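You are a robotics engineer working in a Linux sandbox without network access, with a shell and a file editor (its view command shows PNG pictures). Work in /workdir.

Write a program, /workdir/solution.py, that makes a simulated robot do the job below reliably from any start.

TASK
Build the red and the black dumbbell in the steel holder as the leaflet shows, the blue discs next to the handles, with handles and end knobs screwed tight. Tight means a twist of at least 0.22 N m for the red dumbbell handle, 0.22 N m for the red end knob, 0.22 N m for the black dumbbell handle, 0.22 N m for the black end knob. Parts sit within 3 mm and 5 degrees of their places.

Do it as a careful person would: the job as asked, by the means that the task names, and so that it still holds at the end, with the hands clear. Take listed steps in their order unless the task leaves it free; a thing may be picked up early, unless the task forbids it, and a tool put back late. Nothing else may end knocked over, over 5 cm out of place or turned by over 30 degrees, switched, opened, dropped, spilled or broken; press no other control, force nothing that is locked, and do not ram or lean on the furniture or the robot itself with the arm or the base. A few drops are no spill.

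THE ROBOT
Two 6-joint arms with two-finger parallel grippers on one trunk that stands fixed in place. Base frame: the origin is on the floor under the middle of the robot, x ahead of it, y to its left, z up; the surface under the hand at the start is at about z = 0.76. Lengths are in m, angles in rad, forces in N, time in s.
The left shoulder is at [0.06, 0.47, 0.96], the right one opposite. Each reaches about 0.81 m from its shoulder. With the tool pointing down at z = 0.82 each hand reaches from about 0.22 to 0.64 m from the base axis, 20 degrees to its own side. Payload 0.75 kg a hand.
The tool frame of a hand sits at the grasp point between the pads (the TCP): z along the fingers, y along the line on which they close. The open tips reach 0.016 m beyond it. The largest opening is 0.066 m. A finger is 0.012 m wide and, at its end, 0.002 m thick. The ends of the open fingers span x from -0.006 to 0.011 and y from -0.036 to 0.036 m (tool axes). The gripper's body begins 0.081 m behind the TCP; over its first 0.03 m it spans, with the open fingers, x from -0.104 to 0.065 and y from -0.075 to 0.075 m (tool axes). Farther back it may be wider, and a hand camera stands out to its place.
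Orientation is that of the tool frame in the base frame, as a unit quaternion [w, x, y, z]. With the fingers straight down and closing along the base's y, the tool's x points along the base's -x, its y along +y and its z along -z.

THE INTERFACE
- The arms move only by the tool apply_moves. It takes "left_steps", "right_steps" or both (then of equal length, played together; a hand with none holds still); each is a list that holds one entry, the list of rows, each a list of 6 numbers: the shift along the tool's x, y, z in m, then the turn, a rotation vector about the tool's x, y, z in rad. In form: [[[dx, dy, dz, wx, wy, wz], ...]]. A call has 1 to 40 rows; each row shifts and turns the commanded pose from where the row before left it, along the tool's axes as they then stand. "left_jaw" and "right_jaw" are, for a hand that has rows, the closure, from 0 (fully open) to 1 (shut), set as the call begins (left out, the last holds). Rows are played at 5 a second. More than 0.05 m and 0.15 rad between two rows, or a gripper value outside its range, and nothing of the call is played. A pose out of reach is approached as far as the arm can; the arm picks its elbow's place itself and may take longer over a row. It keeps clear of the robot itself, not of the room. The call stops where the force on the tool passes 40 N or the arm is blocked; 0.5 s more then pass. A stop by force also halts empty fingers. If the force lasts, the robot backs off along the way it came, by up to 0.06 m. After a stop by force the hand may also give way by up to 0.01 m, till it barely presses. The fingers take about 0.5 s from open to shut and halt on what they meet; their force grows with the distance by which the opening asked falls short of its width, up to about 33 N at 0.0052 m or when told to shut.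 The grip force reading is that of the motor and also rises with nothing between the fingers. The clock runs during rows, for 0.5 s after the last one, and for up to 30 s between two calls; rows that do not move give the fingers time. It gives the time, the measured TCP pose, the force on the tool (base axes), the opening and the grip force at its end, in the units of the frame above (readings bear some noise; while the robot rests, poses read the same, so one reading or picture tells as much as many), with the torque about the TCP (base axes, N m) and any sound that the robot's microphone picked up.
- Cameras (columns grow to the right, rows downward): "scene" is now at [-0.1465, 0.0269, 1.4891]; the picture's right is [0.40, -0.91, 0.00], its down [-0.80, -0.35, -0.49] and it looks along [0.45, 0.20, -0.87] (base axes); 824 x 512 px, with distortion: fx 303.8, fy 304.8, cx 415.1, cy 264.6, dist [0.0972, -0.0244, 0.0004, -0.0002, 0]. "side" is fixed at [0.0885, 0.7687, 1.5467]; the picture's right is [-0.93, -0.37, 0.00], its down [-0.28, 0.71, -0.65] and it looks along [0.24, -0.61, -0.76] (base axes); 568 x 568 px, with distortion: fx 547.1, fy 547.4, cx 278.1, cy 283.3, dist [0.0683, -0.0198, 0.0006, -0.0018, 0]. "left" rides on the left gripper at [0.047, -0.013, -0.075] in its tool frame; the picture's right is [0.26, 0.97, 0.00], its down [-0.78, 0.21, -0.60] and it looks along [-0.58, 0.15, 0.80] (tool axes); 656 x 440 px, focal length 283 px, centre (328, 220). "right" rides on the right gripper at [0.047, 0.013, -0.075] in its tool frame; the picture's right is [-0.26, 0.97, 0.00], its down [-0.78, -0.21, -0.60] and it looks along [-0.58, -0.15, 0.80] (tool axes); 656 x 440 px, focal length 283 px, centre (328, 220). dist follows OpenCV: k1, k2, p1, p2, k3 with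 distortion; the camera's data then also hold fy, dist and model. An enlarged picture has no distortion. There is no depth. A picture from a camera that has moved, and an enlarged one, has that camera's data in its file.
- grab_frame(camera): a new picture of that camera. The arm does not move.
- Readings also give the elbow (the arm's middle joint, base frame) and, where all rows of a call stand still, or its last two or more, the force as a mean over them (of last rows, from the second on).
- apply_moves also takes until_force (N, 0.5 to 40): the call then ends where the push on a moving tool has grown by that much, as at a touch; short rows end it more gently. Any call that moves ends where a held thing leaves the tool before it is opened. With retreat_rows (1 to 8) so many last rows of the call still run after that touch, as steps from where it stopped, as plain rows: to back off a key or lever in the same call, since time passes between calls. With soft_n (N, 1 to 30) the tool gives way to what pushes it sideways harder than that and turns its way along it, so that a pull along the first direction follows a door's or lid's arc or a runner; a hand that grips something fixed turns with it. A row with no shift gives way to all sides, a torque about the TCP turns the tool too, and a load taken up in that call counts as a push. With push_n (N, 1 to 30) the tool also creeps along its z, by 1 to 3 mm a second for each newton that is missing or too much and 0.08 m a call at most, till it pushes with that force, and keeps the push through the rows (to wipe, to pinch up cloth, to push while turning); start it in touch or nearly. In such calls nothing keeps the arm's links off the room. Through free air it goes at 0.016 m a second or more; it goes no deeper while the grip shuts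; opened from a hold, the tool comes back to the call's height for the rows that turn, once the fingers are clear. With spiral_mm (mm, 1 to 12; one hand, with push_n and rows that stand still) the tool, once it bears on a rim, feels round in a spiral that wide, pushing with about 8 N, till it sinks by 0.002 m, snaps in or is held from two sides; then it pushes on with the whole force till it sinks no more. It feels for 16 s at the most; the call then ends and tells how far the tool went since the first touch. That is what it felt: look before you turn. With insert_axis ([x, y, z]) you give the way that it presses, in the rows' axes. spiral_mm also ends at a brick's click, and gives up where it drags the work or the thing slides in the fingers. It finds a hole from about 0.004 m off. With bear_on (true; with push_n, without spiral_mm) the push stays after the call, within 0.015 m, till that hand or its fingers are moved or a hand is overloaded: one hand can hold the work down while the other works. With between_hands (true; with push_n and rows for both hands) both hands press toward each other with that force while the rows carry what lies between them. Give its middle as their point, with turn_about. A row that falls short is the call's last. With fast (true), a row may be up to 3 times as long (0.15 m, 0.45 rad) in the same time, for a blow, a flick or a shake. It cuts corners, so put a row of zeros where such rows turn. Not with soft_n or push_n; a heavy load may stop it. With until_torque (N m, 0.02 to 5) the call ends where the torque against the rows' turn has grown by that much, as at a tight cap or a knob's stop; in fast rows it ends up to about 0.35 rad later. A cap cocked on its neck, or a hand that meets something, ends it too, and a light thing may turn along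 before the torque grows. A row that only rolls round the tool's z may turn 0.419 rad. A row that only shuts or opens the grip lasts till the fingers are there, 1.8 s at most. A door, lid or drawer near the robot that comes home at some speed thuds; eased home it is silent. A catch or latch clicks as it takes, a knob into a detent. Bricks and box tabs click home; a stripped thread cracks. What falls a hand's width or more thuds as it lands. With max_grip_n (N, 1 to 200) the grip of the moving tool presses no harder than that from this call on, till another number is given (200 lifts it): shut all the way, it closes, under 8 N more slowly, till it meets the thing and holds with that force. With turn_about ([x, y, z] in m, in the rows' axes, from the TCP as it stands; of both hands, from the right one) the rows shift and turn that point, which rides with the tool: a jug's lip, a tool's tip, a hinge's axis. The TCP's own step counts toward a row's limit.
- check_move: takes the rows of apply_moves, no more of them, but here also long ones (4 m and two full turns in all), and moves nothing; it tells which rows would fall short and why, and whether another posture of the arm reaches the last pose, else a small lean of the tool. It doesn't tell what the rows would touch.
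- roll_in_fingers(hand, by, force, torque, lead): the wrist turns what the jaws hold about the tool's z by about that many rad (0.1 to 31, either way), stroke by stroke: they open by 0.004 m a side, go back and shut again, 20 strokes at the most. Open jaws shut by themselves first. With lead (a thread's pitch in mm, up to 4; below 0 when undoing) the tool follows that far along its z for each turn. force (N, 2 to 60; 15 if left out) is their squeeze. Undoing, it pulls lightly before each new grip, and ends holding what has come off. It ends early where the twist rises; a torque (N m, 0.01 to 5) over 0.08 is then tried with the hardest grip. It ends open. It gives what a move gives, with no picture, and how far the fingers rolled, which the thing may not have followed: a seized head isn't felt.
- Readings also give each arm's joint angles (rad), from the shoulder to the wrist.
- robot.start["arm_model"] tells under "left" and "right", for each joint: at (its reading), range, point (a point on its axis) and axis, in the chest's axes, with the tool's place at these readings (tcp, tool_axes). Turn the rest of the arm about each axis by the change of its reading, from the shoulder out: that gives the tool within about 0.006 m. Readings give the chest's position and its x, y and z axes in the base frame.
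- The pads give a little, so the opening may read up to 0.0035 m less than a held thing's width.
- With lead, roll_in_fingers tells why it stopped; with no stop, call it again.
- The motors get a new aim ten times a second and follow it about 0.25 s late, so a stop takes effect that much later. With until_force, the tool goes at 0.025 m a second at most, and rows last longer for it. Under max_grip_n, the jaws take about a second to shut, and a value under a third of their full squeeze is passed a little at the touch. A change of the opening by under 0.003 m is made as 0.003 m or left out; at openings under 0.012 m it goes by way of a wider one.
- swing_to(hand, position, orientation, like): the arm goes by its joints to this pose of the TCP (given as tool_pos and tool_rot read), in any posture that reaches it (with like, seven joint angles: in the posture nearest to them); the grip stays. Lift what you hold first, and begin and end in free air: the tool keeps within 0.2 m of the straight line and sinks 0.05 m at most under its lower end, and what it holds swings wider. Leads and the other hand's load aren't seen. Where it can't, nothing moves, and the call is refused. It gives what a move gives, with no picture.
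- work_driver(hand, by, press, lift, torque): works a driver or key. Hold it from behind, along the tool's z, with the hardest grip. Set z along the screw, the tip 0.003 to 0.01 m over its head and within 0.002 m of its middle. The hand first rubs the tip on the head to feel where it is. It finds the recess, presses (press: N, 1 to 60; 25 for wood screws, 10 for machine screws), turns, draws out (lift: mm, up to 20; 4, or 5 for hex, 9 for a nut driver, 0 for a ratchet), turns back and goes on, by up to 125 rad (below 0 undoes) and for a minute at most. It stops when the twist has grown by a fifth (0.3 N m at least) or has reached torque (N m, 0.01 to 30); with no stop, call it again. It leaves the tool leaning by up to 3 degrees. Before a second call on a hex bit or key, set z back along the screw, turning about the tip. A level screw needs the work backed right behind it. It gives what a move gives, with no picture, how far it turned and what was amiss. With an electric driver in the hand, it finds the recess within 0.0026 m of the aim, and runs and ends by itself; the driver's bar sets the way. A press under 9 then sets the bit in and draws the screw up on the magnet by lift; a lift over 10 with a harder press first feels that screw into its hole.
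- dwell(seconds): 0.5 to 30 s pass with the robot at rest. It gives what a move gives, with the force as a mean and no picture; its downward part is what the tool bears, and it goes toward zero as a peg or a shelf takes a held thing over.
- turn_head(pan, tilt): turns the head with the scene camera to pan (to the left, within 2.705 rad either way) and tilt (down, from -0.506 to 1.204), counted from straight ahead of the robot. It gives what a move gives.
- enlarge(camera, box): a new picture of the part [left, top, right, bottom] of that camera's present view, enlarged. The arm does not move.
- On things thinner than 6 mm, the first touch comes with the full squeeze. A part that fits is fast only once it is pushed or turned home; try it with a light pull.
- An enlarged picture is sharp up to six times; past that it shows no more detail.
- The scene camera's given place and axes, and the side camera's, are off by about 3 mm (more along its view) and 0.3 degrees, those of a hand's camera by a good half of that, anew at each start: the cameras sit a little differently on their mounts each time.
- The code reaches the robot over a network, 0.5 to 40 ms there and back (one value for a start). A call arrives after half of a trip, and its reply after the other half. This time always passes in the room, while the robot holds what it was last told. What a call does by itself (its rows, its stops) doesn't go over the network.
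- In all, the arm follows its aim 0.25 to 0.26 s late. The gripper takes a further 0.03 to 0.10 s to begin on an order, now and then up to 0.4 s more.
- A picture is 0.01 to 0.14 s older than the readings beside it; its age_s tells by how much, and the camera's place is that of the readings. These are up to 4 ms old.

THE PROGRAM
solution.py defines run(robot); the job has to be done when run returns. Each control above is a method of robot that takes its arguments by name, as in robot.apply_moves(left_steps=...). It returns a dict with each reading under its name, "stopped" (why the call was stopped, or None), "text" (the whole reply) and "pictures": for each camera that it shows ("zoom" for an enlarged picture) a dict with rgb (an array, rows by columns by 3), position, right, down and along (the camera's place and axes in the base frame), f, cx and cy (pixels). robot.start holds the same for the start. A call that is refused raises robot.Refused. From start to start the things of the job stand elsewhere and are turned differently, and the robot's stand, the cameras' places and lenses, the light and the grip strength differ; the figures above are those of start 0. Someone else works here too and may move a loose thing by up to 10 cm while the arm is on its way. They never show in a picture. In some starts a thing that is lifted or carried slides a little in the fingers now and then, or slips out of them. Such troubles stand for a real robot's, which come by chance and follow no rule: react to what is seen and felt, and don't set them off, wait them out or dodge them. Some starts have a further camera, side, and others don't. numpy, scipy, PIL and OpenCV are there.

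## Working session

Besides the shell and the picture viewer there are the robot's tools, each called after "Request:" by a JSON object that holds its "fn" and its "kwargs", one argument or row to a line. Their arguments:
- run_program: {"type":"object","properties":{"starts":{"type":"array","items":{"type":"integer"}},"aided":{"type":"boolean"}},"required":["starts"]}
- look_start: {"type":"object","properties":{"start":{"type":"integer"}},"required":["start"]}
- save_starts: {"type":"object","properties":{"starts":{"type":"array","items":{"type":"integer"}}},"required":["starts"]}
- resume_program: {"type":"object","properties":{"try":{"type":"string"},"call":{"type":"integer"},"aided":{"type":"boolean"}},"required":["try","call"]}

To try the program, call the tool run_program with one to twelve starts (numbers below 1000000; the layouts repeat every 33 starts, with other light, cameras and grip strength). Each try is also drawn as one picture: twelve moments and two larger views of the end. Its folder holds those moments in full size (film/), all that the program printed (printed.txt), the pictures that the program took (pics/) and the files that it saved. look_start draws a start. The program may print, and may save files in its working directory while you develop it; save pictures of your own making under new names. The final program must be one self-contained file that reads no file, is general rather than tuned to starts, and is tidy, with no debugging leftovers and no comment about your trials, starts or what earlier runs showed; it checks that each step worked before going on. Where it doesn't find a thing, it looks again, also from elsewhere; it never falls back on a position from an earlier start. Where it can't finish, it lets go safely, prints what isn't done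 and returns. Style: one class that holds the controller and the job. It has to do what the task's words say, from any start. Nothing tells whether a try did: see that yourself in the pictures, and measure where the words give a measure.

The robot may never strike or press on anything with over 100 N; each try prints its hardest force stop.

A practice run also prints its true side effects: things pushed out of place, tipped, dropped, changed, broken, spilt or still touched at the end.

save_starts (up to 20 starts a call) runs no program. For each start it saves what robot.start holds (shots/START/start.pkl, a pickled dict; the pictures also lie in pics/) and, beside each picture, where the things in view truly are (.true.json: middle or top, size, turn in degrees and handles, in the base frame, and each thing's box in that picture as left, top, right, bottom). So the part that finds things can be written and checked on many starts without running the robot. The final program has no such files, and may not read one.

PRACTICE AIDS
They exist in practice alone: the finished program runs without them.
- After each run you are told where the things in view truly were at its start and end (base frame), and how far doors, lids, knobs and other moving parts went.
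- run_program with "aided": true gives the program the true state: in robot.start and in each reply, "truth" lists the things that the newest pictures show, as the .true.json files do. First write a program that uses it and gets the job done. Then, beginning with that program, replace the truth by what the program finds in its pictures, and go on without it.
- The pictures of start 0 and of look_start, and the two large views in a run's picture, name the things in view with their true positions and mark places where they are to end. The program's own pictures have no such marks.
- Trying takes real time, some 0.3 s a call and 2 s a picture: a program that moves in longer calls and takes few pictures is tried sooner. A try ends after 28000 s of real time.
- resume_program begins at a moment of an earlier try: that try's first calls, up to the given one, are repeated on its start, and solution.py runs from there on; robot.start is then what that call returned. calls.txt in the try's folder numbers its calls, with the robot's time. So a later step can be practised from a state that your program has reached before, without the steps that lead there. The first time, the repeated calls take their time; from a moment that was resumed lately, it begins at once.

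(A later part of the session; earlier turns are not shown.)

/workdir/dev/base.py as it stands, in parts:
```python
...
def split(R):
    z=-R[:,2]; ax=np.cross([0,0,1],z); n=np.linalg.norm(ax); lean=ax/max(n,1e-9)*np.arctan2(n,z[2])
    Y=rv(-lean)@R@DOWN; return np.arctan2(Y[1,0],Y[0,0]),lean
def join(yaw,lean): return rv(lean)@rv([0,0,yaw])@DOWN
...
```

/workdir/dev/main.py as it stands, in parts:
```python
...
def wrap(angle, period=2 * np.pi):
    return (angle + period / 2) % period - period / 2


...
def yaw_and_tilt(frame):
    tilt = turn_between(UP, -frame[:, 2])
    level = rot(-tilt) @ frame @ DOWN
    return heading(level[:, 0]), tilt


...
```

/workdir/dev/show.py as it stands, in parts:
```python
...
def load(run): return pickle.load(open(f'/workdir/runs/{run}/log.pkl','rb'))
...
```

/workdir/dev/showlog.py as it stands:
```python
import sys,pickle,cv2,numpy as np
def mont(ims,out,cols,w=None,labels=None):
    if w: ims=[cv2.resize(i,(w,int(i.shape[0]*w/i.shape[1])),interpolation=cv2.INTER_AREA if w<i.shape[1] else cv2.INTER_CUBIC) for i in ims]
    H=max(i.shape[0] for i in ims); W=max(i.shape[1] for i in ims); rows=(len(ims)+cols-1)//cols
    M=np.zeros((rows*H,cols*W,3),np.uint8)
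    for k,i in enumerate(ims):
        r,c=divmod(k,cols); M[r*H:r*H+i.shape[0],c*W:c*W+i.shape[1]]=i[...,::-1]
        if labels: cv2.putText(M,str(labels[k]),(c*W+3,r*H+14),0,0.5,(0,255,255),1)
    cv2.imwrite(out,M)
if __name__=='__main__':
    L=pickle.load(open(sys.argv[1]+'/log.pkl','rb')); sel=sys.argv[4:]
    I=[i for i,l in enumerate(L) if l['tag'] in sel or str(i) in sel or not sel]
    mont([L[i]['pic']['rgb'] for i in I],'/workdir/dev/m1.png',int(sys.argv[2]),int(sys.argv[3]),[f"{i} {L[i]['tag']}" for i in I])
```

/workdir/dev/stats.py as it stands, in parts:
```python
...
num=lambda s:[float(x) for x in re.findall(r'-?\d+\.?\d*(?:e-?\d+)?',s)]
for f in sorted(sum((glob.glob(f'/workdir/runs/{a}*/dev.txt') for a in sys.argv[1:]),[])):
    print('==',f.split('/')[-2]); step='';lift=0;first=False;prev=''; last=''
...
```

Request:
{"fn": "run_program", "kwargs": {
  "starts": [202,203,205,207,209,212,213,215,217,219,222,225]
}}

```text
start 202: the program ran to its end; ended at 2788 s after 1133 calls; force stops 0; side effects: none; picture: runs/042_start202/film.png
truly, at the start (base frame, m): steel dumbbell holder middle [0.386, -0.135, 0.77], turned -150.0 degrees; red dumbbell end middle [0.445, 0.135, 0.809], turned -90.0 degrees; small weight disc middle [0.285, 0.223, 0.771], turned -90.0 degrees; middle weight disc middle [0.365, -0.415, 0.773], turned -90.0 degrees; large weight disc middle [0.365, 0.047, 0.774], turned -90.0 degrees; large weight disc middle [0.285, -0.327, 0.774], turned -90.0 degrees; middle weight disc middle [0.285, -0.503, 0.773], turned -90.0 degrees; small weight disc middle [0.285, 0.135, 0.771], turned -90.0 degrees; black dumbbell end middle [0.445, -0.415, 0.809], turned -90.0 degrees; small weight disc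 middle [0.365, -0.503, 0.771], turned -90.0 degrees; middle weight disc middle [0.365, 0.135, 0.773], turned -90.0 degrees; large weight disc middle [0.285, 0.047, 0.774], turned -90.0 degrees; large weight disc middle [0.285, -0.415, 0.774], turned -90.0 degrees; middle weight disc middle [0.365, 0.223, 0.773], turned -90.0 degrees; small weight disc middle [0.365, -0.327, 0.771], turned -90.0 degrees; red dumbbell handle middle [0.445, 0.223, 0.86], turned -90.0 degrees
truly, at the end (base frame, m): steel dumbbell holder middle [0.386, -0.135, 0.77], turned -150.0 degrees; red dumbbell end middle [0.436, -0.106, 0.817], turned -93.0 degrees; small weight disc middle [0.437, -0.106, 0.801], turned -147.0 degrees; middle weight disc middle [0.336, -0.164, 1.0], turned -54.0 degrees; large weight disc middle [0.437, -0.106, 0.837], turned -113.0 degrees; large weight disc middle [0.336, -0.165, 0.981], turned -76.0 degrees; middle weight disc middle [0.336, -0.165, 0.818], turned -35.0 degrees; small weight disc middle [0.436, -0.106, 1.016], turned -163.0 degrees; black dumbbell end middle [0.336, -0.165, 0.817], turned -153.0 degrees; small weight disc middle [0.336, -0.165, 1.016], turned -37.0 degrees; middle weight disc middle [0.437, -0.106, 0.818], turned -140.0 degrees; large weight disc middle [0.436, -0.107, 0.981], turned -98.0 degrees; large weight disc middle [0.336, -0.164, 0.837], turned -58.0 degrees; middle weight disc middle [0.436, -0.107, 1.0], turned 177.0 degrees; small weight disc middle [0.336, -0.165, 0.801], turned -70.0 degrees; red dumbbell handle middle [0.436, -0.106, 0.943], turned -159.0 degrees
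Trouble: the green disc of the red dumbbell is not where it was expected.
Trouble: the blue disc of the red dumbbell slipped out of the right hand.
Trouble: the yellow disc of the red dumbbell slipped out of the right hand.
Both dumbbells are built, with handles and knobs tight.

start 203: the program ran to its end; ended at 2364 s after 926 calls; force stops 0; side effects: none; picture: runs/042_start203/film.png
truly, at the start (base frame, m): steel dumbbell holder middle [0.328, -0.144, 0.77], turned -81.0 degrees; red dumbbell end middle [0.445, 0.135, 0.809], turned -90.0 degrees; small weight disc middle [0.285, 0.223, 0.771], turned -90.0 degrees; middle weight disc middle [0.365, -0.415, 0.773], turned -90.0 degrees; large weight disc middle [0.365, 0.047, 0.774], turned -90.0 degrees; large weight disc middle [0.285, -0.327, 0.774], turned -90.0 degrees; middle weight disc middle [0.285, -0.503, 0.773], turned -90.0 degrees; small weight disc middle [0.285, 0.135, 0.771], turned -90.0 degrees; black dumbbell end middle [0.445, -0.415, 0.809], turned -90.0 degrees; small weight disc middle [0.365, -0.503, 0.771], turned -90.0 degrees; middle weight disc middle [0.365, 0.135, 0.773], turned -90.0 degrees; large weight disc middle [0.285, 0.047, 0.774], turned -90.0 degrees; large weight disc middle [0.285, -0.415, 0.774], turned -90.0 degrees; middle weight disc middle [0.365, 0.223, 0.773], turned -90.0 degrees; small weight disc middle [0.365, -0.327, 0.771], turned -90.0 degrees; red dumbbell handle middle [0.445, 0.223, 0.86], turned -90.0 degrees
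truly, at the end (base frame, m): steel dumbbell holder middle [0.328, -0.144, 0.77], turned -81.0 degrees; red dumbbell end middle [0.319, -0.087, 0.817], turned 36.0 degrees; small weight disc middle [0.32, -0.086, 0.801], turned -142.0 degrees; middle weight disc middle [0.337, -0.201, 1.0], turned -58.0 degrees; large weight disc middle [0.319, -0.086, 0.837], turned -66.0 degrees; large weight disc middle [0.336, -0.201, 0.981], turned -51.0 degrees; middle weight disc middle [0.337, -0.201, 0.818], turned -41.0 degrees; small weight disc middle [0.32, -0.087, 1.016], turned -104.0 degrees; black dumbbell end middle [0.337, -0.201, 0.817], turned -144.0 degrees; small weight disc middle [0.337, -0.201, 1.016], turned -41.0 degrees; middle weight disc middle [0.319, -0.086, 0.818], turned -112.0 degrees; large weight disc middle [0.32, -0.087, 0.981], turned -100.0 degrees; large weight disc middle [0.337, -0.201, 0.837], turned -62.0 degrees; middle weight disc middle [0.319, -0.087, 1.0], turned -26.0 degrees; small weight disc middle [0.336, -0.201, 0.801], turned -73.0 degrees; red dumbbell handle middle [0.319, -0.087, 0.943], turned -143.0 degrees
Trouble: the blue disc of the red dumbbell slipped out of the right hand.
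Trouble: the blue disc of the red dumbbell slipped out of the right hand.
Both dumbbells are built, with handles and knobs tight.

start 205: the program ran to its end; ended at 2418 s after 965 calls; force stops 0; side effects: none; picture: runs/042_start205/film.png
truly, at the start (base frame, m): steel dumbbell holder middle [0.409, 0.153, 0.77], turned -98.0 degrees; red dumbbell end middle [0.445, 0.435, 0.809], turned -90.0 degrees; small weight disc middle [0.285, 0.523, 0.771], turned -90.0 degrees; middle weight disc middle [0.365, -0.115, 0.773], turned -90.0 degrees; large weight disc middle [0.365, 0.347, 0.774], turned -90.0 degrees; large weight disc middle [0.285, -0.027, 0.774], turned -90.0 degrees; middle weight disc middle [0.285, -0.203, 0.773], turned -90.0 degrees; small weight disc middle [0.285, 0.435, 0.771], turned -90.0 degrees; black dumbbell end middle [0.445, -0.115, 0.809], turned -90.0 degrees; small weight disc middle [0.365, -0.203, 0.771], turned -90.0 degrees; middle weight disc middle [0.365, 0.435, 0.773], turned -90.0 degrees; large weight disc middle [0.285, 0.347, 0.774], turned -90.0 degrees; large weight disc middle [0.285, -0.115, 0.774], turned -90.0 degrees; middle weight disc middle [0.365, 0.523, 0.773], turned -90.0 degrees; small weight disc middle [0.365, -0.027, 0.771], turned -90.0 degrees; red dumbbell handle middle [0.445, 0.523, 0.86], turned -90.0 degrees
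truly, at the end (base frame, m): steel dumbbell holder middle [0.409, 0.153, 0.77], turned -98.0 degrees; red dumbbell end middle [0.417, 0.21, 0.817], turned -40.0 degrees; small weight disc middle [0.417, 0.21, 0.801], turned -141.0 degrees; middle weight disc middle [0.4, 0.095, 1.0], turned -112.0 degrees; large weight disc middle [0.417, 0.211, 0.837], turned -106.0 degrees; large weight disc middle [0.4, 0.095, 0.981], turned -71.0 degrees; middle weight disc middle [0.401, 0.096, 0.818], turned -62.0 degrees; small weight disc middle [0.417, 0.21, 1.016], turned -115.0 degrees; black dumbbell end middle [0.401, 0.095, 0.817], turned -101.0 degrees; small weight disc middle [0.4, 0.096, 1.016], turned -119.0 degrees; middle weight disc middle [0.417, 0.211, 0.818], turned -107.0 degrees; large weight disc middle [0.417, 0.21, 0.981], turned -96.0 degrees; large weight disc middle [0.4, 0.095, 0.837], turned -86.0 degrees; middle weight disc middle [0.417, 0.21, 1.0], turned -135.0 degrees; small weight disc middle [0.4, 0.095, 0.801], turned -101.0 degrees; red dumbbell handle middle [0.417, 0.21, 0.943], turned -149.0 degrees
Both dumbbells are built, with handles and knobs tight.

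start 207: the program ran to its end; ended at 2237 s after 906 calls; force stops 0; side effects: none; picture: runs/042_start207/film.png
truly, at the start (base frame, m): steel dumbbell holder middle [0.345, 0.17, 0.77], turned -161.0 degrees; red dumbbell end middle [0.447, 0.447, 0.809], turned -89.0 degrees; small weight disc middle [0.286, 0.533, 0.771], turned -89.0 degrees; middle weight disc middle [0.365, -0.115, 0.773], turned -90.0 degrees; large weight disc middle [0.368, 0.358, 0.774], turned -89.0 degrees; large weight disc middle [0.285, -0.027, 0.774], turned -90.0 degrees; middle weight disc middle [0.285, -0.203, 0.773], turned -90.0 degrees; small weight disc middle [0.287, 0.445, 0.771], turned -89.0 degrees; black dumbbell end middle [0.445, -0.115, 0.809], turned -90.0 degrees; small weight disc middle [0.365, -0.203, 0.771], turned -90.0 degrees; middle weight disc middle [0.367, 0.446, 0.773], turned -89.0 degrees; large weight disc middle [0.288, 0.357, 0.774], turned -89.0 degrees; large weight disc middle [0.285, -0.115, 0.774], turned -90.0 degrees; middle weight disc middle [0.366, 0.534, 0.773], turned -89.0 degrees; small weight disc middle [0.365, -0.027, 0.771], turned -90.0 degrees; red dumbbell handle middle [0.446, 0.535, 0.86], turned -89.0 degrees
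truly, at the end (base frame, m): steel dumbbell holder middle [0.345, 0.17, 0.77], turned -161.0 degrees; red dumbbell end middle [0.4, 0.189, 0.817], turned -44.0 degrees; small weight disc middle [0.4, 0.189, 0.801], turned -145.0 degrees; middle weight disc middle [0.289, 0.151, 1.0], turned -65.0 degrees; large weight disc middle [0.4, 0.189, 0.837], turned -111.0 degrees; large weight disc middle [0.29, 0.151, 0.981], turned -79.0 degrees; middle weight disc middle [0.29, 0.152, 0.818], turned -67.0 degrees; small weight disc middle [0.399, 0.189, 1.016], turned -122.0 degrees; black dumbbell end middle [0.29, 0.152, 0.817], turned -104.0 degrees; small weight disc middle [0.289, 0.152, 1.016], turned -57.0 degrees; middle weight disc middle [0.4, 0.188, 0.818], turned -96.0 degrees; large weight disc middle [0.399, 0.189, 0.981], turned -104.0 degrees; large weight disc middle [0.29, 0.152, 0.837], turned -78.0 degrees; middle weight disc middle [0.4, 0.189, 1.0], turned -141.0 degrees; small weight disc middle [0.289, 0.152, 0.801], turned -104.0 degrees; red dumbbell handle middle [0.4, 0.189, 0.943], turned -155.0 degrees
Both dumbbells are built, with handles and knobs tight.

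start 209: the program ran to its end; ended at 2269 s after 900 calls; force stops 0; side effects: none; picture: runs/042_start209/film.png
truly, at the start (base frame, m): steel dumbbell holder middle [0.328, -0.139, 0.77], turned 86.0 degrees; red dumbbell end middle [0.445, 0.135, 0.809], turned -90.0 degrees; small weight disc middle [0.285, 0.223, 0.771], turned -90.0 degrees; middle weight disc middle [0.365, -0.415, 0.773], turned -90.0 degrees; large weight disc middle [0.365, 0.047, 0.774], turned -90.0 degrees; large weight disc middle [0.285, -0.327, 0.774], turned -90.0 degrees; middle weight disc middle [0.285, -0.503, 0.773], turned -90.0 degrees; small weight disc middle [0.285, 0.135, 0.771], turned -90.0 degrees; black dumbbell end middle [0.445, -0.415, 0.809], turned -90.0 degrees; small weight disc middle [0.365, -0.503, 0.771], turned -90.0 degrees; middle weight disc middle [0.365, 0.135, 0.773], turned -90.0 degrees; large weight disc middle [0.285, 0.047, 0.774], turned -90.0 degrees; large weight disc middle [0.285, -0.415, 0.774], turned -90.0 degrees; middle weight disc middle [0.365, 0.223, 0.773], turned -90.0 degrees; small weight disc middle [0.365, -0.327, 0.771], turned -90.0 degrees; red dumbbell handle middle [0.445, 0.223, 0.86], turned -90.0 degrees
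truly, at the end (base frame, m): steel dumbbell holder middle [0.328, -0.139, 0.77], turned 86.0 degrees; red dumbbell end middle [0.331, -0.081, 0.817], turned 23.0 degrees; small weight disc middle [0.331, -0.082, 0.801], turned -144.0 degrees; middle weight disc middle [0.324, -0.197, 1.0], turned -55.0 degrees; large weight disc middle [0.331, -0.082, 0.837], turned -65.0 degrees; large weight disc middle [0.324, -0.197, 0.981], turned -61.0 degrees; middle weight disc middle [0.324, -0.197, 0.818], turned -36.0 degrees; small weight disc middle [0.331, -0.081, 1.016], turned 3.0 degrees; black dumbbell end middle [0.324, -0.197, 0.817], turned -157.0 degrees; small weight disc middle [0.324, -0.197, 1.016], turned -32.0 degrees; middle weight disc middle [0.331, -0.082, 0.818], turned -118.0 degrees; large weight disc middle [0.331, -0.082, 0.981], turned -103.0 degrees; large weight disc middle [0.324, -0.198, 0.837], turned -60.0 degrees; middle weight disc middle [0.331, -0.081, 1.0], turned -43.0 degrees; small weight disc middle [0.324, -0.197, 0.801], turned -71.0 degrees; red dumbbell handle middle [0.331, -0.081, 0.943], turned -140.0 degrees
Trouble: the blue disc of the red dumbbell slipped out of the right hand.
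Both dumbbells are built, with handles and knobs tight.

start 212: the program ran to its end; ended at 2436 s after 980 calls; force stops 0; side effects: none; picture: runs/042_start212/film.png
truly, at the start (base frame, m): steel dumbbell holder middle [0.375, 0.163, 0.77], turned 53.0 degrees; red dumbbell end middle [0.445, 0.435, 0.809], turned -90.0 degrees; small weight disc middle [0.285, 0.523, 0.771], turned -90.0 degrees; middle weight disc middle [0.365, -0.115, 0.773], turned -90.0 degrees; large weight disc middle [0.365, 0.347, 0.774], turned -90.0 degrees; large weight disc middle [0.285, -0.027, 0.774], turned -90.0 degrees; middle weight disc middle [0.285, -0.203, 0.773], turned -90.0 degrees; small weight disc middle [0.285, 0.435, 0.771], turned -90.0 degrees; black dumbbell end middle [0.445, -0.115, 0.809], turned -90.0 degrees; small weight disc middle [0.365, -0.203, 0.771], turned -90.0 degrees; middle weight disc middle [0.365, 0.435, 0.773], turned -90.0 degrees; large weight disc middle [0.285, 0.347, 0.774], turned -90.0 degrees; large weight disc middle [0.285, -0.115, 0.774], turned -90.0 degrees; middle weight disc middle [0.365, 0.523, 0.773], turned -90.0 degrees; small weight disc middle [0.365, -0.027, 0.771], turned -90.0 degrees; red dumbbell handle middle [0.445, 0.523, 0.86], turned -90.0 degrees
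truly, at the end (base frame, m): steel dumbbell holder middle [0.375, 0.164, 0.77], turned 53.0 degrees; red dumbbell end middle [0.41, 0.21, 0.817], turned -10.0 degrees; small weight disc middle [0.41, 0.21, 0.801], turned -142.0 degrees; middle weight disc middle [0.34, 0.117, 1.0], turned -146.0 degrees; large weight disc middle [0.41, 0.21, 0.837], turned -107.0 degrees; large weight disc middle [0.341, 0.117, 0.981], turned -77.0 degrees; middle weight disc middle [0.341, 0.118, 0.818], turned -65.0 degrees; small weight disc middle [0.41, 0.21, 1.016], turned -117.0 degrees; black dumbbell end middle [0.341, 0.117, 0.817], turned -130.0 degrees; small weight disc middle [0.34, 0.117, 1.016], turned -123.0 degrees; middle weight disc middle [0.41, 0.211, 0.818], turned -90.0 degrees; large weight disc middle [0.41, 0.21, 0.981], turned -98.0 degrees; large weight disc middle [0.34, 0.117, 0.837], turned -76.0 degrees; middle weight disc middle [0.41, 0.21, 1.0], turned -137.0 degrees; small weight disc middle [0.341, 0.117, 0.801], turned -102.0 degrees; red dumbbell handle middle [0.41, 0.21, 0.943], turned -155.0 degrees
Both dumbbells are built, with handles and knobs tight.

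start 213: the program ran to its end; ended at 2425 s after 995 calls; force stops 0; side effects: none; picture: runs/042_start213/film.png
truly, at the start (base frame, m): steel dumbbell holder middle [0.413, 0.158, 0.77], turned 96.0 degrees; red dumbbell end middle [0.445, 0.435, 0.809], turned -90.0 degrees; small weight disc middle [0.285, 0.523, 0.771], turned -90.0 degrees; middle weight disc middle [0.365, -0.115, 0.773], turned -90.0 degrees; large weight disc middle [0.365, 0.347, 0.774], turned -90.0 degrees; large weight disc middle [0.285, -0.027, 0.774], turned -90.0 degrees; middle weight disc middle [0.285, -0.203, 0.773], turned -90.0 degrees; small weight disc middle [0.285, 0.435, 0.771], turned -90.0 degrees; black dumbbell end middle [0.445, -0.115, 0.809], turned -90.0 degrees; small weight disc middle [0.365, -0.203, 0.771], turned -90.0 degrees; middle weight disc middle [0.365, 0.435, 0.773], turned -90.0 degrees; large weight disc middle [0.285, 0.347, 0.774], turned -90.0 degrees; large weight disc middle [0.285, -0.115, 0.774], turned -90.0 degrees; middle weight disc middle [0.365, 0.523, 0.773], turned -90.0 degrees; small weight disc middle [0.365, -0.027, 0.771], turned -90.0 degrees; red dumbbell handle middle [0.445, 0.523, 0.86], turned -90.0 degrees
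truly, at the end (base frame, m): steel dumbbell holder middle [0.413, 0.158, 0.77], turned 96.0 degrees; red dumbbell end middle [0.407, 0.216, 0.817], turned -27.0 degrees; small weight disc middle [0.408, 0.216, 0.801], turned -142.0 degrees; middle weight disc middle [0.419, 0.1, 1.0], turned -58.0 degrees; large weight disc middle [0.407, 0.216, 0.837], turned -107.0 degrees; large weight disc middle [0.419, 0.1, 0.981], turned -71.0 degrees; middle weight disc middle [0.419, 0.101, 0.818], turned -56.0 degrees; small weight disc middle [0.407, 0.216, 1.016], turned -120.0 degrees; black dumbbell end middle [0.419, 0.101, 0.817], turned -87.0 degrees; small weight disc middle [0.419, 0.1, 1.016], turned -48.0 degrees; middle weight disc middle [0.407, 0.216, 0.818], turned -91.0 degrees; large weight disc middle [0.408, 0.216, 0.981], turned -100.0 degrees; large weight disc middle [0.419, 0.101, 0.837], turned -73.0 degrees; middle weight disc middle [0.407, 0.216, 1.0], turned -139.0 degrees; small weight disc middle [0.42, 0.101, 0.801], turned -97.0 degrees; red dumbbell handle middle [0.407, 0.216, 0.943], turned -153.0 degrees
Trouble: the green disc of the black dumbbell has swung in the fingers.
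Both dumbbells are built, with handles and knobs tight.

start 215: the program ran to its end; ended at 2305 s after 931 calls; force stops 0; side effects: none; picture: runs/042_start215/film.png
truly, at the start (base frame, m): steel dumbbell holder middle [0.401, 0.21, 0.77], turned -166.0 degrees; red dumbbell end middle [0.494, 0.47, 0.809], turned -90.0 degrees; small weight disc middle [0.333, 0.557, 0.771], turned -90.0 degrees; middle weight disc middle [0.415, -0.065, 0.773], turned -90.0 degrees; large weight disc middle [0.414, 0.381, 0.774], turned -90.0 degrees; large weight disc middle [0.335, 0.023, 0.774], turned -90.0 degrees; middle weight disc middle [0.335, -0.153, 0.773], turned -90.0 degrees; small weight disc middle [0.334, 0.469, 0.771], turned -90.0 degrees; black dumbbell end middle [0.495, -0.065, 0.809], turned -90.0 degrees; small weight disc middle [0.415, -0.153, 0.771], turned -90.0 degrees; middle weight disc middle [0.414, 0.469, 0.773], turned -90.0 degrees; large weight disc middle [0.334, 0.381, 0.774], turned -90.0 degrees; large weight disc middle [0.335, -0.065, 0.774], turned -90.0 degrees; middle weight disc middle [0.413, 0.557, 0.773], turned -90.0 degrees; small weight disc middle [0.415, 0.023, 0.771], turned -90.0 degrees; red dumbbell handle middle [0.493, 0.558, 0.86], turned -90.0 degrees
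truly, at the end (base frame, m): steel dumbbell holder middle [0.401, 0.21, 0.77], turned -166.0 degrees; red dumbbell end middle [0.457, 0.224, 0.817], turned -49.0 degrees; small weight disc middle [0.457, 0.224, 0.801], turned -139.0 degrees; middle weight disc middle [0.344, 0.196, 1.0], turned -64.0 degrees; large weight disc middle [0.457, 0.224, 0.837], turned -112.0 degrees; large weight disc middle [0.344, 0.196, 0.981], turned -77.0 degrees; middle weight disc middle [0.344, 0.197, 0.818], turned -67.0 degrees; small weight disc middle [0.457, 0.224, 1.016], turned -120.0 degrees; black dumbbell end middle [0.344, 0.196, 0.817], turned 11.0 degrees; small weight disc middle [0.344, 0.196, 1.016], turned -53.0 degrees; middle weight disc middle [0.456, 0.224, 0.818], turned -94.0 degrees; large weight disc middle [0.457, 0.224, 0.981], turned -103.0 degrees; large weight disc middle [0.344, 0.196, 0.837], turned -89.0 degrees; middle weight disc middle [0.457, 0.224, 1.0], turned -135.0 degrees; small weight disc middle [0.344, 0.196, 0.801], turned -100.0 degrees; red dumbbell handle middle [0.457, 0.224, 0.943], turned -149.0 degrees
Both dumbbells are built, with handles and knobs tight.

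start 217: the program ran to its end; ended at 2474 s after 1005 calls; force stops 0; side effects: none; picture: runs/042_start217/film.png
truly, at the start (base frame, m): steel dumbbell holder middle [0.459, 0.186, 0.77], turned 152.0 degrees; red dumbbell end middle [0.495, 0.485, 0.809], turned -90.0 degrees; small weight disc middle [0.335, 0.573, 0.771], turned -90.0 degrees; middle weight disc middle [0.415, -0.065, 0.773], turned -90.0 degrees; large weight disc middle [0.415, 0.397, 0.774], turned -90.0 degrees; large weight disc middle [0.335, 0.023, 0.774], turned -90.0 degrees; middle weight disc middle [0.335, -0.153, 0.773], turned -90.0 degrees; small weight disc middle [0.335, 0.485, 0.771], turned -90.0 degrees; black dumbbell end middle [0.495, -0.065, 0.809], turned -90.0 degrees; small weight disc middle [0.415, -0.153, 0.771], turned -90.0 degrees; middle weight disc middle [0.415, 0.485, 0.773], turned -90.0 degrees; large weight disc middle [0.335, 0.397, 0.774], turned -90.0 degrees; large weight disc middle [0.335, -0.065, 0.774], turned -90.0 degrees; middle weight disc middle [0.415, 0.573, 0.773], turned -90.0 degrees; small weight disc middle [0.415, 0.023, 0.771], turned -90.0 degrees; red dumbbell handle middle [0.495, 0.573, 0.86], turned -90.0 degrees
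truly, at the end (base frame, m): steel dumbbell holder middle [0.459, 0.186, 0.77], turned 152.0 degrees; red dumbbell end middle [0.408, 0.213, 0.817], turned -31.0 degrees; small weight disc middle [0.408, 0.213, 0.801], turned -149.0 degrees; middle weight disc middle [0.51, 0.159, 1.0], turned -70.0 degrees; large weight disc middle [0.408, 0.213, 0.837], turned -117.0 degrees; large weight disc middle [0.51, 0.159, 0.981], turned -67.0 degrees; middle weight disc middle [0.511, 0.159, 0.818], turned -52.0 degrees; small weight disc middle [0.407, 0.213, 1.016], turned -130.0 degrees; black dumbbell end middle [0.51, 0.159, 0.817], turned -31.0 degrees; small weight disc middle [0.511, 0.159, 1.016], turned -46.0 degrees; middle weight disc middle [0.408, 0.213, 0.818], turned -101.0 degrees; large weight disc middle [0.408, 0.213, 0.981], turned -113.0 degrees; large weight disc middle [0.51, 0.159, 0.837], turned -64.0 degrees; middle weight disc middle [0.408, 0.213, 1.0], turned -142.0 degrees; small weight disc middle [0.511, 0.158, 0.801], turned -106.0 degrees; red dumbbell handle middle [0.408, 0.213, 0.943], turned -155.0 degrees
Both dumbbells are built, with handles and knobs tight.

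start 219: the program ran to its end; ended at 2143 s after 872 calls; force stops 0; side effects: none; picture: runs/042_start219/film.png
truly, at the start (base frame, m): steel dumbbell holder middle [0.404, 0.233, 0.77], turned -105.0 degrees; red dumbbell end middle [0.495, 0.519, 0.809], turned -90.0 degrees; small weight disc middle [0.336, 0.608, 0.771], turned -90.0 degrees; middle weight disc middle [0.415, -0.065, 0.773], turned -90.0 degrees; large weight disc middle [0.415, 0.431, 0.774], turned -90.0 degrees; large weight disc middle [0.335, 0.023, 0.774], turned -90.0 degrees; middle weight disc middle [0.335, -0.153, 0.773], turned -90.0 degrees; small weight disc middle [0.335, 0.52, 0.771], turned -90.0 degrees; black dumbbell end middle [0.495, -0.065, 0.809], turned -90.0 degrees; small weight disc middle [0.415, -0.153, 0.771], turned -90.0 degrees; middle weight disc middle [0.415, 0.519, 0.773], turned -90.0 degrees; large weight disc middle [0.335, 0.432, 0.774], turned -90.0 degrees; large weight disc middle [0.335, -0.065, 0.774], turned -90.0 degrees; middle weight disc middle [0.416, 0.607, 0.773], turned -90.0 degrees; small weight disc middle [0.415, 0.023, 0.771], turned -90.0 degrees; red dumbbell handle middle [0.496, 0.607, 0.86], turned -90.0 degrees
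truly, at the end (base frame, m): steel dumbbell holder middle [0.404, 0.233, 0.77], turned -105.0 degrees; red dumbbell end middle [0.419, 0.289, 0.817], turned -48.0 degrees; small weight disc middle [0.419, 0.289, 0.801], turned -147.0 degrees; middle weight disc middle [0.388, 0.177, 1.0], turned -64.0 degrees; large weight disc middle [0.419, 0.288, 0.837], turned -114.0 degrees; large weight disc middle [0.388, 0.177, 0.981], turned -76.0 degrees; middle weight disc middle [0.388, 0.177, 0.818], turned -64.0 degrees; small weight disc middle [0.419, 0.289, 1.016], turned -129.0 degrees; black dumbbell end middle [0.388, 0.177, 0.817], turned 12.0 degrees; small weight disc middle [0.388, 0.177, 1.016], turned -56.0 degrees; middle weight disc middle [0.419, 0.289, 0.818], turned -98.0 degrees; large weight disc middle [0.419, 0.289, 0.981], turned -111.0 degrees; large weight disc middle [0.388, 0.176, 0.837], turned -72.0 degrees; middle weight disc middle [0.419, 0.288, 1.0], turned -138.0 degrees; small weight disc middle [0.388, 0.177, 0.801], turned -97.0 degrees; red dumbbell handle middle [0.419, 0.289, 0.943], turned -150.0 degrees
Both dumbbells are built, with handles and knobs tight.

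start 222: the program ran to its end; ended at 2373 s after 956 calls; force stops 0; side effects: none; picture: runs/042_start222/film.png
truly, at the start (base frame, m): steel dumbbell holder middle [0.378, 0.146, 0.77], turned -27.0 degrees; red dumbbell end middle [0.445, 0.451, 0.809], turned -87.0 degrees; small weight disc middle [0.281, 0.531, 0.771], turned -87.0 degrees; middle weight disc middle [0.365, -0.115, 0.773], turned -90.0 degrees; large weight disc middle [0.369, 0.359, 0.774], turned -87.0 degrees; large weight disc middle [0.285, -0.027, 0.774], turned -90.0 degrees; middle weight disc middle [0.285, -0.203, 0.773], turned -90.0 degrees; small weight disc middle [0.285, 0.443, 0.771], turned -87.0 degrees; black dumbbell end middle [0.447, -0.133, 0.809], turned 52.0 degrees; small weight disc middle [0.365, -0.203, 0.771], turned -90.0 degrees; middle weight disc middle [0.365, 0.447, 0.773], turned -87.0 degrees; large weight disc middle [0.289, 0.355, 0.774], turned -87.0 degrees; large weight disc middle [0.285, -0.115, 0.774], turned -90.0 degrees; middle weight disc middle [0.361, 0.535, 0.773], turned -87.0 degrees; small weight disc middle [0.365, -0.027, 0.771], turned -90.0 degrees; red dumbbell handle middle [0.441, 0.539, 0.86], turned -87.0 degrees
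truly, at the end (base frame, m): steel dumbbell holder middle [0.378, 0.146, 0.77], turned -26.0 degrees; red dumbbell end middle [0.326, 0.172, 0.817], turned -29.0 degrees; small weight disc middle [0.327, 0.172, 0.801], turned -160.0 degrees; middle weight disc middle [0.43, 0.12, 1.0], turned -56.0 degrees; large weight disc middle [0.326, 0.171, 0.837], turned -118.0 degrees; large weight disc middle [0.43, 0.12, 0.981], turned -68.0 degrees; middle weight disc middle [0.43, 0.121, 0.818], turned -58.0 degrees; small weight disc middle [0.326, 0.172, 1.016], turned -133.0 degrees; black dumbbell end middle [0.43, 0.12, 0.817], turned 31.0 degrees; small weight disc middle [0.43, 0.12, 1.016], turned -46.0 degrees; middle weight disc middle [0.327, 0.172, 0.818], turned -121.0 degrees; large weight disc middle [0.327, 0.172, 0.981], turned -114.0 degrees; large weight disc middle [0.43, 0.12, 0.837], turned -68.0 degrees; middle weight disc middle [0.326, 0.172, 1.0], turned -153.0 degrees; small weight disc middle [0.43, 0.12, 0.801], turned -94.0 degrees; red dumbbell handle middle [0.326, 0.172, 0.943], turned -162.0 degrees
Both dumbbells are built, with handles and knobs tight.

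start 225: the program ran to its end; ended at 2729 s after 1115 calls; force stops 0; side effects: none; picture: runs/042_start225/film.png
truly, at the start (base frame, m): steel dumbbell holder middle [0.44, 0.147, 0.77], turned -29.0 degrees; red dumbbell end middle [0.495, 0.421, 0.809], turned -91.0 degrees; small weight disc middle [0.337, 0.512, 0.771], turned -91.0 degrees; middle weight disc middle [0.415, -0.115, 0.773], turned -90.0 degrees; large weight disc middle [0.413, 0.335, 0.774], turned -91.0 degrees; large weight disc middle [0.335, -0.027, 0.774], turned -90.0 degrees; middle weight disc middle [0.335, -0.203, 0.773], turned -90.0 degrees; small weight disc middle [0.335, 0.424, 0.771], turned -91.0 degrees; black dumbbell end middle [0.495, -0.115, 0.809], turned -90.0 degrees; small weight disc middle [0.415, -0.203, 0.771], turned -90.0 degrees; middle weight disc middle [0.415, 0.423, 0.773], turned -91.0 degrees; large weight disc middle [0.333, 0.336, 0.774], turned -91.0 degrees; large weight disc middle [0.335, -0.115, 0.774], turned -90.0 degrees; middle weight disc middle [0.417, 0.511, 0.773], turned -91.0 degrees; small weight disc middle [0.415, -0.027, 0.771], turned -90.0 degrees; red dumbbell handle middle [0.497, 0.509, 0.86], turned -91.0 degrees
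truly, at the end (base frame, m): steel dumbbell holder middle [0.44, 0.147, 0.77], turned -29.0 degrees; red dumbbell end middle [0.389, 0.174, 0.817], turned -32.0 degrees; small weight disc middle [0.389, 0.174, 0.801], turned -147.0 degrees; middle weight disc middle [0.491, 0.118, 1.0], turned -57.0 degrees; large weight disc middle [0.389, 0.174, 0.837], turned -115.0 degrees; large weight disc middle [0.491, 0.119, 0.981], turned -69.0 degrees; middle weight disc middle [0.491, 0.119, 0.818], turned -60.0 degrees; small weight disc middle [0.389, 0.175, 1.016], turned -124.0 degrees; black dumbbell end middle [0.491, 0.119, 0.817], turned -92.0 degrees; small weight disc middle [0.491, 0.118, 1.016], turned -49.0 degrees; middle weight disc middle [0.389, 0.174, 0.818], turned -98.0 degrees; large weight disc middle [0.389, 0.174, 0.981], turned -108.0 degrees; large weight disc middle [0.492, 0.118, 0.837], turned -66.0 degrees; middle weight disc middle [0.389, 0.175, 1.0], turned -147.0 degrees; small weight disc middle [0.491, 0.119, 0.801], turned -92.0 degrees; red dumbbell handle middle [0.389, 0.174, 0.943], turned -155.0 degrees
Trouble: the red end slipped out of the left hand.
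Trouble: the green disc of the black dumbbell slipped out of the left hand.
Trouble: the blue disc of the red dumbbell slipped out of the left hand.
Both dumbbells are built, with handles and knobs tight.
```

```bash
cd /workdir; cat > dev/ends.py <<'E'
import sys,glob,cv2,numpy as np
runs=sorted(sum((glob.glob(f'/workdir/runs/{a}*') for a in sys.argv[1:]),[]))
T=[]
for r in runs:
    f=sorted(glob.glob(r+'/film/*.png'))[-1]; im=cv2.imread(f); h,w=im.shape[:2]
    hsv=cv2.cvtColor(im,cv2.COLOR_BGR2HSV); m=(hsv[...,0]>100)&(hsv[...,0]<122)&(hsv[...,1]>150)&(hsv[...,2]>60); m[:, :w//4]=0; m[:, 2*w//3:]=0; m[:h//3]=0
    ys,xs=np.nonzero(m); cx,cy=int(np.median(xs)),int(np.median(ys)); s=w/824
    c=im[max(cy-int(85*s),0):cy+int(75*s),cx-int(55*s):cx+int(55*s)]; c=cv2.resize(c,(264,384),interpolation=cv2.INTER_CUBIC)
    cv2.putText(c,r.split('_')[-1],(3,16),0,.55,(0,255,255),2); T.append(c)
n=min(len(T),7)
while len(T)%n: T.append(T[0]*0)
cv2.imwrite('/workdir/dev/m1.png',np.vstack([np.hstack(T[i:i+n]) for i in range(0,len(T),n)])); print(im.shape)
E
python3 dev/ends.py 041_ 042_
```

```text
(400, 640, 3)
```

View /workdir/dev/m1.png

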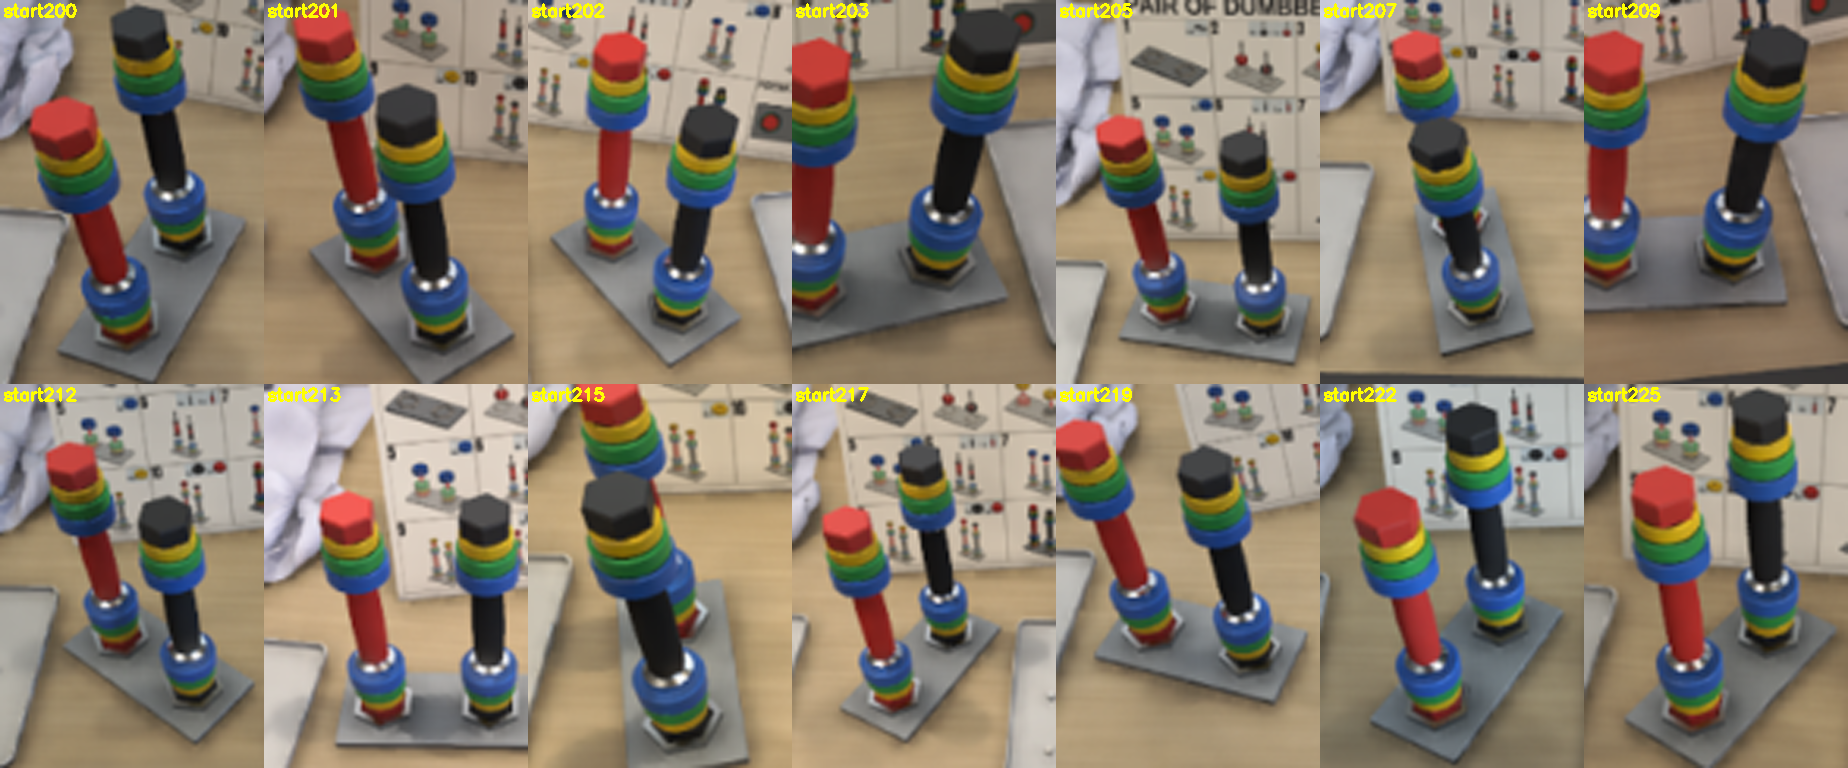

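```bash
cd /workdir; cat > dev/t14.py <<'E'
import sys,glob,re; sys.path.insert(0,'/workdir/dev')
from show import *
for r in sorted(glob.glob('/workdir/runs/040_*')):
    M=load(r.split('/')[-1])['moves']; txt=open(r+'/dev.txt').read()
    stops=[int(m) for m in re.findall(r">> (\d+) \[.*torque grew",txt)]
    by={m['n']:i for i,m in enumerate(M)}; out=[]
    for n in stops:
        i=by[n]; a,b=M[i-1],M[i]
        turned=np.degrees(wrap(yaw_and_tilt(b['pose'][1])[0]-yaw_and_tilt(a['pose'][1])[0]))
        out.append('%4.0fdeg %5.2f>%5.2f'%(turned,a['F'][5],b['F'][5]))
    print(r[-3:],' | '.join(out), 'heard:',re.findall(r'heard: (\w+)',txt))
E
python3 dev/t14.py; ls dev/*.py | xargs grep -l -i "undo" 
```

```text
100  165deg -0.09>-0.17 |  -13deg  0.02> 0.09 |  164deg -0.04>-0.15 |   -2deg -0.05>-0.19 |  -97deg -0.10>-0.26 |   -2deg -0.06>-0.01 |  -98deg -0.09>-0.27 |   -2deg -0.08>-0.19 heard: []
101  165deg -0.01>-0.11 |   -2deg  0.05>-0.20 |  168deg  0.00>-0.12 |   -3deg  0.06>-0.19 |   -2deg  0.08> 0.14 | -100deg  0.01>-0.25 |   -2deg  0.04> 0.04 |  -98deg -0.01>-0.25 |   -2deg  0.04>-0.03 heard: []
102  166deg  0.08>-0.18 |   -2deg  0.02>-0.18 |  166deg  0.05>-0.15 |  -11deg  0.05> 0.00 |  -98deg  0.03>-0.28 |   -3deg  0.00>-0.21 |  -99deg  0.06>-0.24 |   -2deg  0.06>-0.03 heard: []
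103  163deg -0.04>-0.16 |   -2deg -0.04> 0.02 |  165deg  0.07>-0.20 |   -2deg  0.00> 0.05 |   -8deg -0.05>-0.25 |   -1deg -0.12>-0.21 | -103deg  0.09>-0.32 |   -4deg  0.05>-0.18 heard: []
104  165deg -0.08>-0.21 |   -2deg -0.03>-0.19 |  167deg -0.03>-0.15 |   -1deg  0.00>-0.17 |  -70deg  0.00>-0.26 |   -2deg -0.03>-0.08 |  -99deg -0.06>-0.26 |   -4deg  0.01>-0.06 heard: []
106  167deg  0.10>-0.21 |   -2deg  0.01>-0.15 |  165deg  0.02>-0.20 |   -2deg  0.04> 0.02 | -101deg  0.06>-0.29 |   -3deg  0.05> 0.04 | -100deg  0.08>-0.24 |   -3deg  0.03>-0.04 heard: []
110  165deg -0.07>-0.17 |   -2deg -0.07> 0.08 |  168deg  0.02>-0.16 |   -5deg -0.01>-0.11 |  -95deg -0.06>-0.26 |   -7deg -0.03> 0.00 |  -99deg  0.06>-0.27 |   -3deg -0.02> 0.05 heard: []
112  167deg  0.01>-0.21 |   -5deg  0.09>-0.10 |  168deg  0.07>-0.11 |   -3deg  0.04>-0.15 |  -97deg -0.09>-0.23 |   -8deg  0.07> 0.07 |  -84deg  0.01>-0.25 |   -1deg  0.07>-0.17 heard: []
113  167deg  0.01>-0.19 |  -14deg  0.03> 0.01 |  167deg  0.03>-0.17 |   -2deg  0.02>-0.19 | -101deg  0.09>-0.30 |   -6deg  0.07>-0.25 |  -97deg -0.02>-0.22 |   -3deg -0.02>-0.23 heard: []
116  166deg -0.01>-0.16 |   -1deg  0.05> 0.03 |  165deg  0.09>-0.15 |   -2deg  0.01>-0.19 | -102deg  0.09>-0.26 |   -2deg  0.00>-0.01 |  -99deg  0.05>-0.22 |   -2deg  0.06>-0.26 heard: []
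118  167deg -0.02>-0.15 |   -4deg  0.07>-0.08 |  -10deg -0.02>-0.23 |   -6deg  0.02>-0.19 | -101deg  0.08>-0.26 |   -3deg -0.01>-0.06 |   -8deg -0.01>-0.24 |   -3deg  0.04> 0.00 heard: ['thud']
120  167deg  0.07>-0.15 |   -2deg  0.03> 0.01 |  168deg  0.06>-0.13 |   -4deg  0.09>-0.06 |  -97deg  0.05>-0.23 |   -5deg  0.09>-0.06 |  -99deg  0.07>-0.26 |   -3deg  0.03>-0.04 heard: []
dev/stress.py
```

```bash
cd /workdir; for v in v4 v7; do awk '/def screw/,/does not get tight/' dev/main_$v.py > /tmp/screw_$v; grep "^THREADS" dev/main_$v.py; done; diff /tmp/screw_v4 /tmp/screw_v7; cat dev/stress.py; grep -h -A8 "undo" runs/031_*/dev.txt | cut -c1-220 | head -60
```

```text
THREADS, TIGHT = dict(handle=0.0053, knob=0.0106), 0.36
THREADS, TIGHT = dict(handle=0.0053, knob=0.0106), 0.36
from wrap import *
class Stress(Dev):
    rate=.06; undo=False
    def __init__(s,robot):
        super().__init__(robot); st=robot.start; s.rng=np.random.default_rng(int(abs(st['left_tool_pos'][0]*1e4+st['right_tool_pos'][1]*1e5)+time.time())); s.fuse=None; s.tested=set(); s.busy=False
    def hold_of(s,arm,part,*a):
        s.fuse=s.rng.uniform(0,1)**2*70 if s.rng.uniform()<s.rate else None; return super().hold_of(arm,part,*a)
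    def follow(s,arm,poses,**k):
        poses=list(poses)
        if arm.held and s.fuse is not None and sys._getframe(1).f_code.co_name in('travel','glide','plumb'):
            if s.fuse<len(poses):
                n=int(s.fuse)+1; s.fuse=None; super().follow(arm,poses[:n]); p,m=s.pose(arm); print('!drop',arm.held.part.name,(p+m@arm.held.pos)*1000,'p',len(s.log))
                s.command(arm,[arm.aim]*4,jaw=0); s.command(arm,[arm.aim]*4,jaw=1); arm.held.gap=1; s.command(arm,[arm.aim])
            s.fuse-=len(poses)
        return super().follow(arm,poses,**k)
    def withdraw(s,arm,part):
        if s.undo and sys._getframe(1).f_code.co_name=='screw' and part.name not in s.tested:
            s.tested.add(part.name); s.shut_hand(arm); p,m=s.pose(arm); c=np.r_[part.pos[:2],p[2]]; T=[]
            for a in np.arange(1,17)*.02:
                R=rot(UP*a); s.follow(arm,[(c+R@(p-c),R@m)]*2); T.append((np.degrees(rotvec(s.pose(arm)[1]@m.T)[2]),s.reply[arm.name+'_torque'][2]))
            print('!undo',part.name,' '.join('%.0f:%.2f'%t for t in T)); s.open_hand(arm); s.again=True
        return super().withdraw(arm,part)
    def mount(s,part,tower):
        s.again=False; super().mount(part,tower)
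        if s.again: tower.parts.pop(); super().mount(part,tower)
!undo red handle 1:-0.17 3:-0.17 4:-0.17 5:-0.13 6:-0.20 7:-0.49 8:-0.44 9:-0.49 10:-0.42 11:-0.37 13:-0.32 14:-0.31 15:-0.25 16:-0.22 17:-0.17 19:-0.06
     plumb 104 lag -2.4 [-0.6   0.45]
    locate red handle True 0.78 moved [ 0.09 -0.4  -0.35] err [ 3.06 -5.28 -0.85] tilt 0 0 p 87
#492 t=1091 8 red handle
    locate red handle True 0.78 moved [-0.13 -0.16 -0.45] err [ 2.89 -5.05 -0.95] tilt 0 0 p 88
     align 1 [ 0.45 -0.31 -0.31] [-0.03 -0.27 -0.14]
   >> 500 ['stopped in row 5 (left hand): the torque grew by the amount asked; the commanded pose is now the measured one']
     align 1 [0.44 0.34 0.29] [-0.07 -0.17  0.42]
   >> 505 ['stopped in row 5 (left hand): the torque grew by the amount asked; the commanded pose is now the measured one']
--
!undo black handle 1:-0.13 2:-0.17 3:-0.16 4:-0.28 5:-0.23 6:-0.63 7:-0.68 8:-0.58 9:-0.51 11:-0.45 13:-0.41 14:-0.36 14:-0.37 16:-0.28 17:-0.26 18:-0.22
     plumb 107 lag -0.1 [0.8 0.2]
    locate black handle True 0.83 moved [ 0.19 -0.14 -0.14] err None tilt 0 None p 102
#647 t=1479 9 black handle
    locate black handle True 0.87 moved [ 0.16 -0.27 -0.14] err None tilt 0 None p 103
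     align 2 [-0.56 -0.68 -0.07] [-0.01 -0.02 -0.01]
   >> 656 ['stopped in row 4 (left hand): the torque grew by the amount asked; the commanded pose is now the measured one']
     align 1 [ 0.25 -0.69  0.15] [-0.29 -0.15  0.25]
   >> 661 ['stopped in row 6 (left hand): the torque grew by the amount asked; the commanded pose is now the measured one']
--
!undo red knob 1:-0.24 2:-0.21 3:-0.20 4:-0.40 5:-0.46 6:-0.50 7:-0.51 8:-0.47 10:-0.45 11:-0.35 12:-0.37 14:-0.32 15:-0.29 16:-0.28 17:-0.25 18:-0.18
     plumb 46 lag -1.6 [-1.39  0.98]
    locate red knob True 0.92 moved [ 0.01 -0.18 -0.27] err None tilt 0 None p 149
#1004 t=2316 16 red knob
    locate red knob True 0.90 moved [ 0.11 -0.13 -0.36] err None tilt 0 None p 150
     align 2 [-0.66 -0.28 -1.47] [-0.13  0.05 -0.02]
   >> 1013 ['stopped in row 3 (left hand): the torque grew by the amount asked; the commanded pose is now the measured one']
     align 1 [-0.27  0.41 -0.05] [ 0.03 -0.    0.8 ]
   >> 1018 ['stopped in row 8 (left hand): the torque grew by the amount asked; the commanded pose is now the measured one']
--
!undo black knob 1:-0.21 2:-0.25 3:-0.15 4:-0.31 5:-0.36 6:-0.39 7:-0.46 9:-0.41 10:-0.37 11:-0.34 12:-0.31 13:-0.22 15:-0.20 15:-0.18 17:-0.08 18:-0.13
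     plumb 45 lag -0.8 [ 1.19 -0.97]
    locate black knob True 0.89 moved [ 0.6  -0.54 -0.35] err None tilt 0 None p 157
#1140 t=2680 17 black knob
    locate black knob True 0.89 moved [ 0.46 -0.74 -0.36] err None tilt 0 None p 158
     align 2 [-1.13 -0.01 -1.23] [-0.42 -0.22 -0.05]
   >> 1149 ['stopped in row 4 (left hand): the torque grew by the amount asked; the commanded pose is now the measured one']
     align 1 [ 0.27  0.49 -1.34] [ 0.05 -0.07  0.2 ]
   >> 1154 ['stopped in row 7 (left hand): the torque grew by the amount asked; the commanded pose is now the measured one']
--
!undo red handle 2:-0.18 3:-0.10 4:-0.13 5:-0.26 6:-0.27 6:-0.52 8:-0.49 9:-0.46 10:-0.49 11:-0.33 13:-0.28 13:-0.36 15:-0.48 15:-0.52 17:-0.52 18:-0.50
     plumb 102 lag -0.0 [-0.37 -0.03]
    locate red handle True 0.85 moved [-0.21 -0.16 -0.18] err [-4.4  -2.24 -0.68] tilt 0 0 p 72
#406 t=906 8 red handle
    locate red handle True 0.83 moved [-0.2  -0.23  0.06] err [-4.41 -2.29 -0.44] tilt 0 0 p 73
     align 2 [-0.23 -0.17 -1.81] [ 0.16  0.21 -0.06]
   >> 415 ['stopped in row 3 (left hand): the torque grew by the amount asked; the commanded pose is now the measured one']
     align 1 [-0.13 -0.07 -0.98] [0.02 0.16 0.16]
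   >> 420 ['stopped in row 4 (left hand): the torque grew by the amount asked; the commanded pose is now the measured one']
--
!undo black handle 1:-0.12 2:-0.11 3:-0.17 4:-0.20 6:-0.08 6:-0.41 7:-0.48 8:-0.62 9:-0.62 11:-0.59 12:-0.51 13:-0.45 14:-0.44 16:-0.38 16:-0.35 18:-0.27
     plumb 105 lag 0.7 [-0.49 -0.38]
    locate black handle True 0.81 moved [ 0.17 -0.67 -0.36] err None tilt 0 None p 83
#535 t=1237 9 black handle
    locate black handle True 0.82 moved [ 0.03 -0.54 -0.12] err None tilt 0 None p 84
     align 1 [-0.29 -0.43 -0.03] [-0.21 -0.15 -0.14]
   >> 543 ['stopped in row 4 (left hand): the torque grew by the amount asked; the commanded pose is now the measured one']
     align 1 [ 0.01 -0.12 -0.08] [-0.09 -0.08  0.33]
   >> 548 ['stopped in row 7 (left hand): the torque grew by the amount asked; the commanded pose is now the measured one']
--
```

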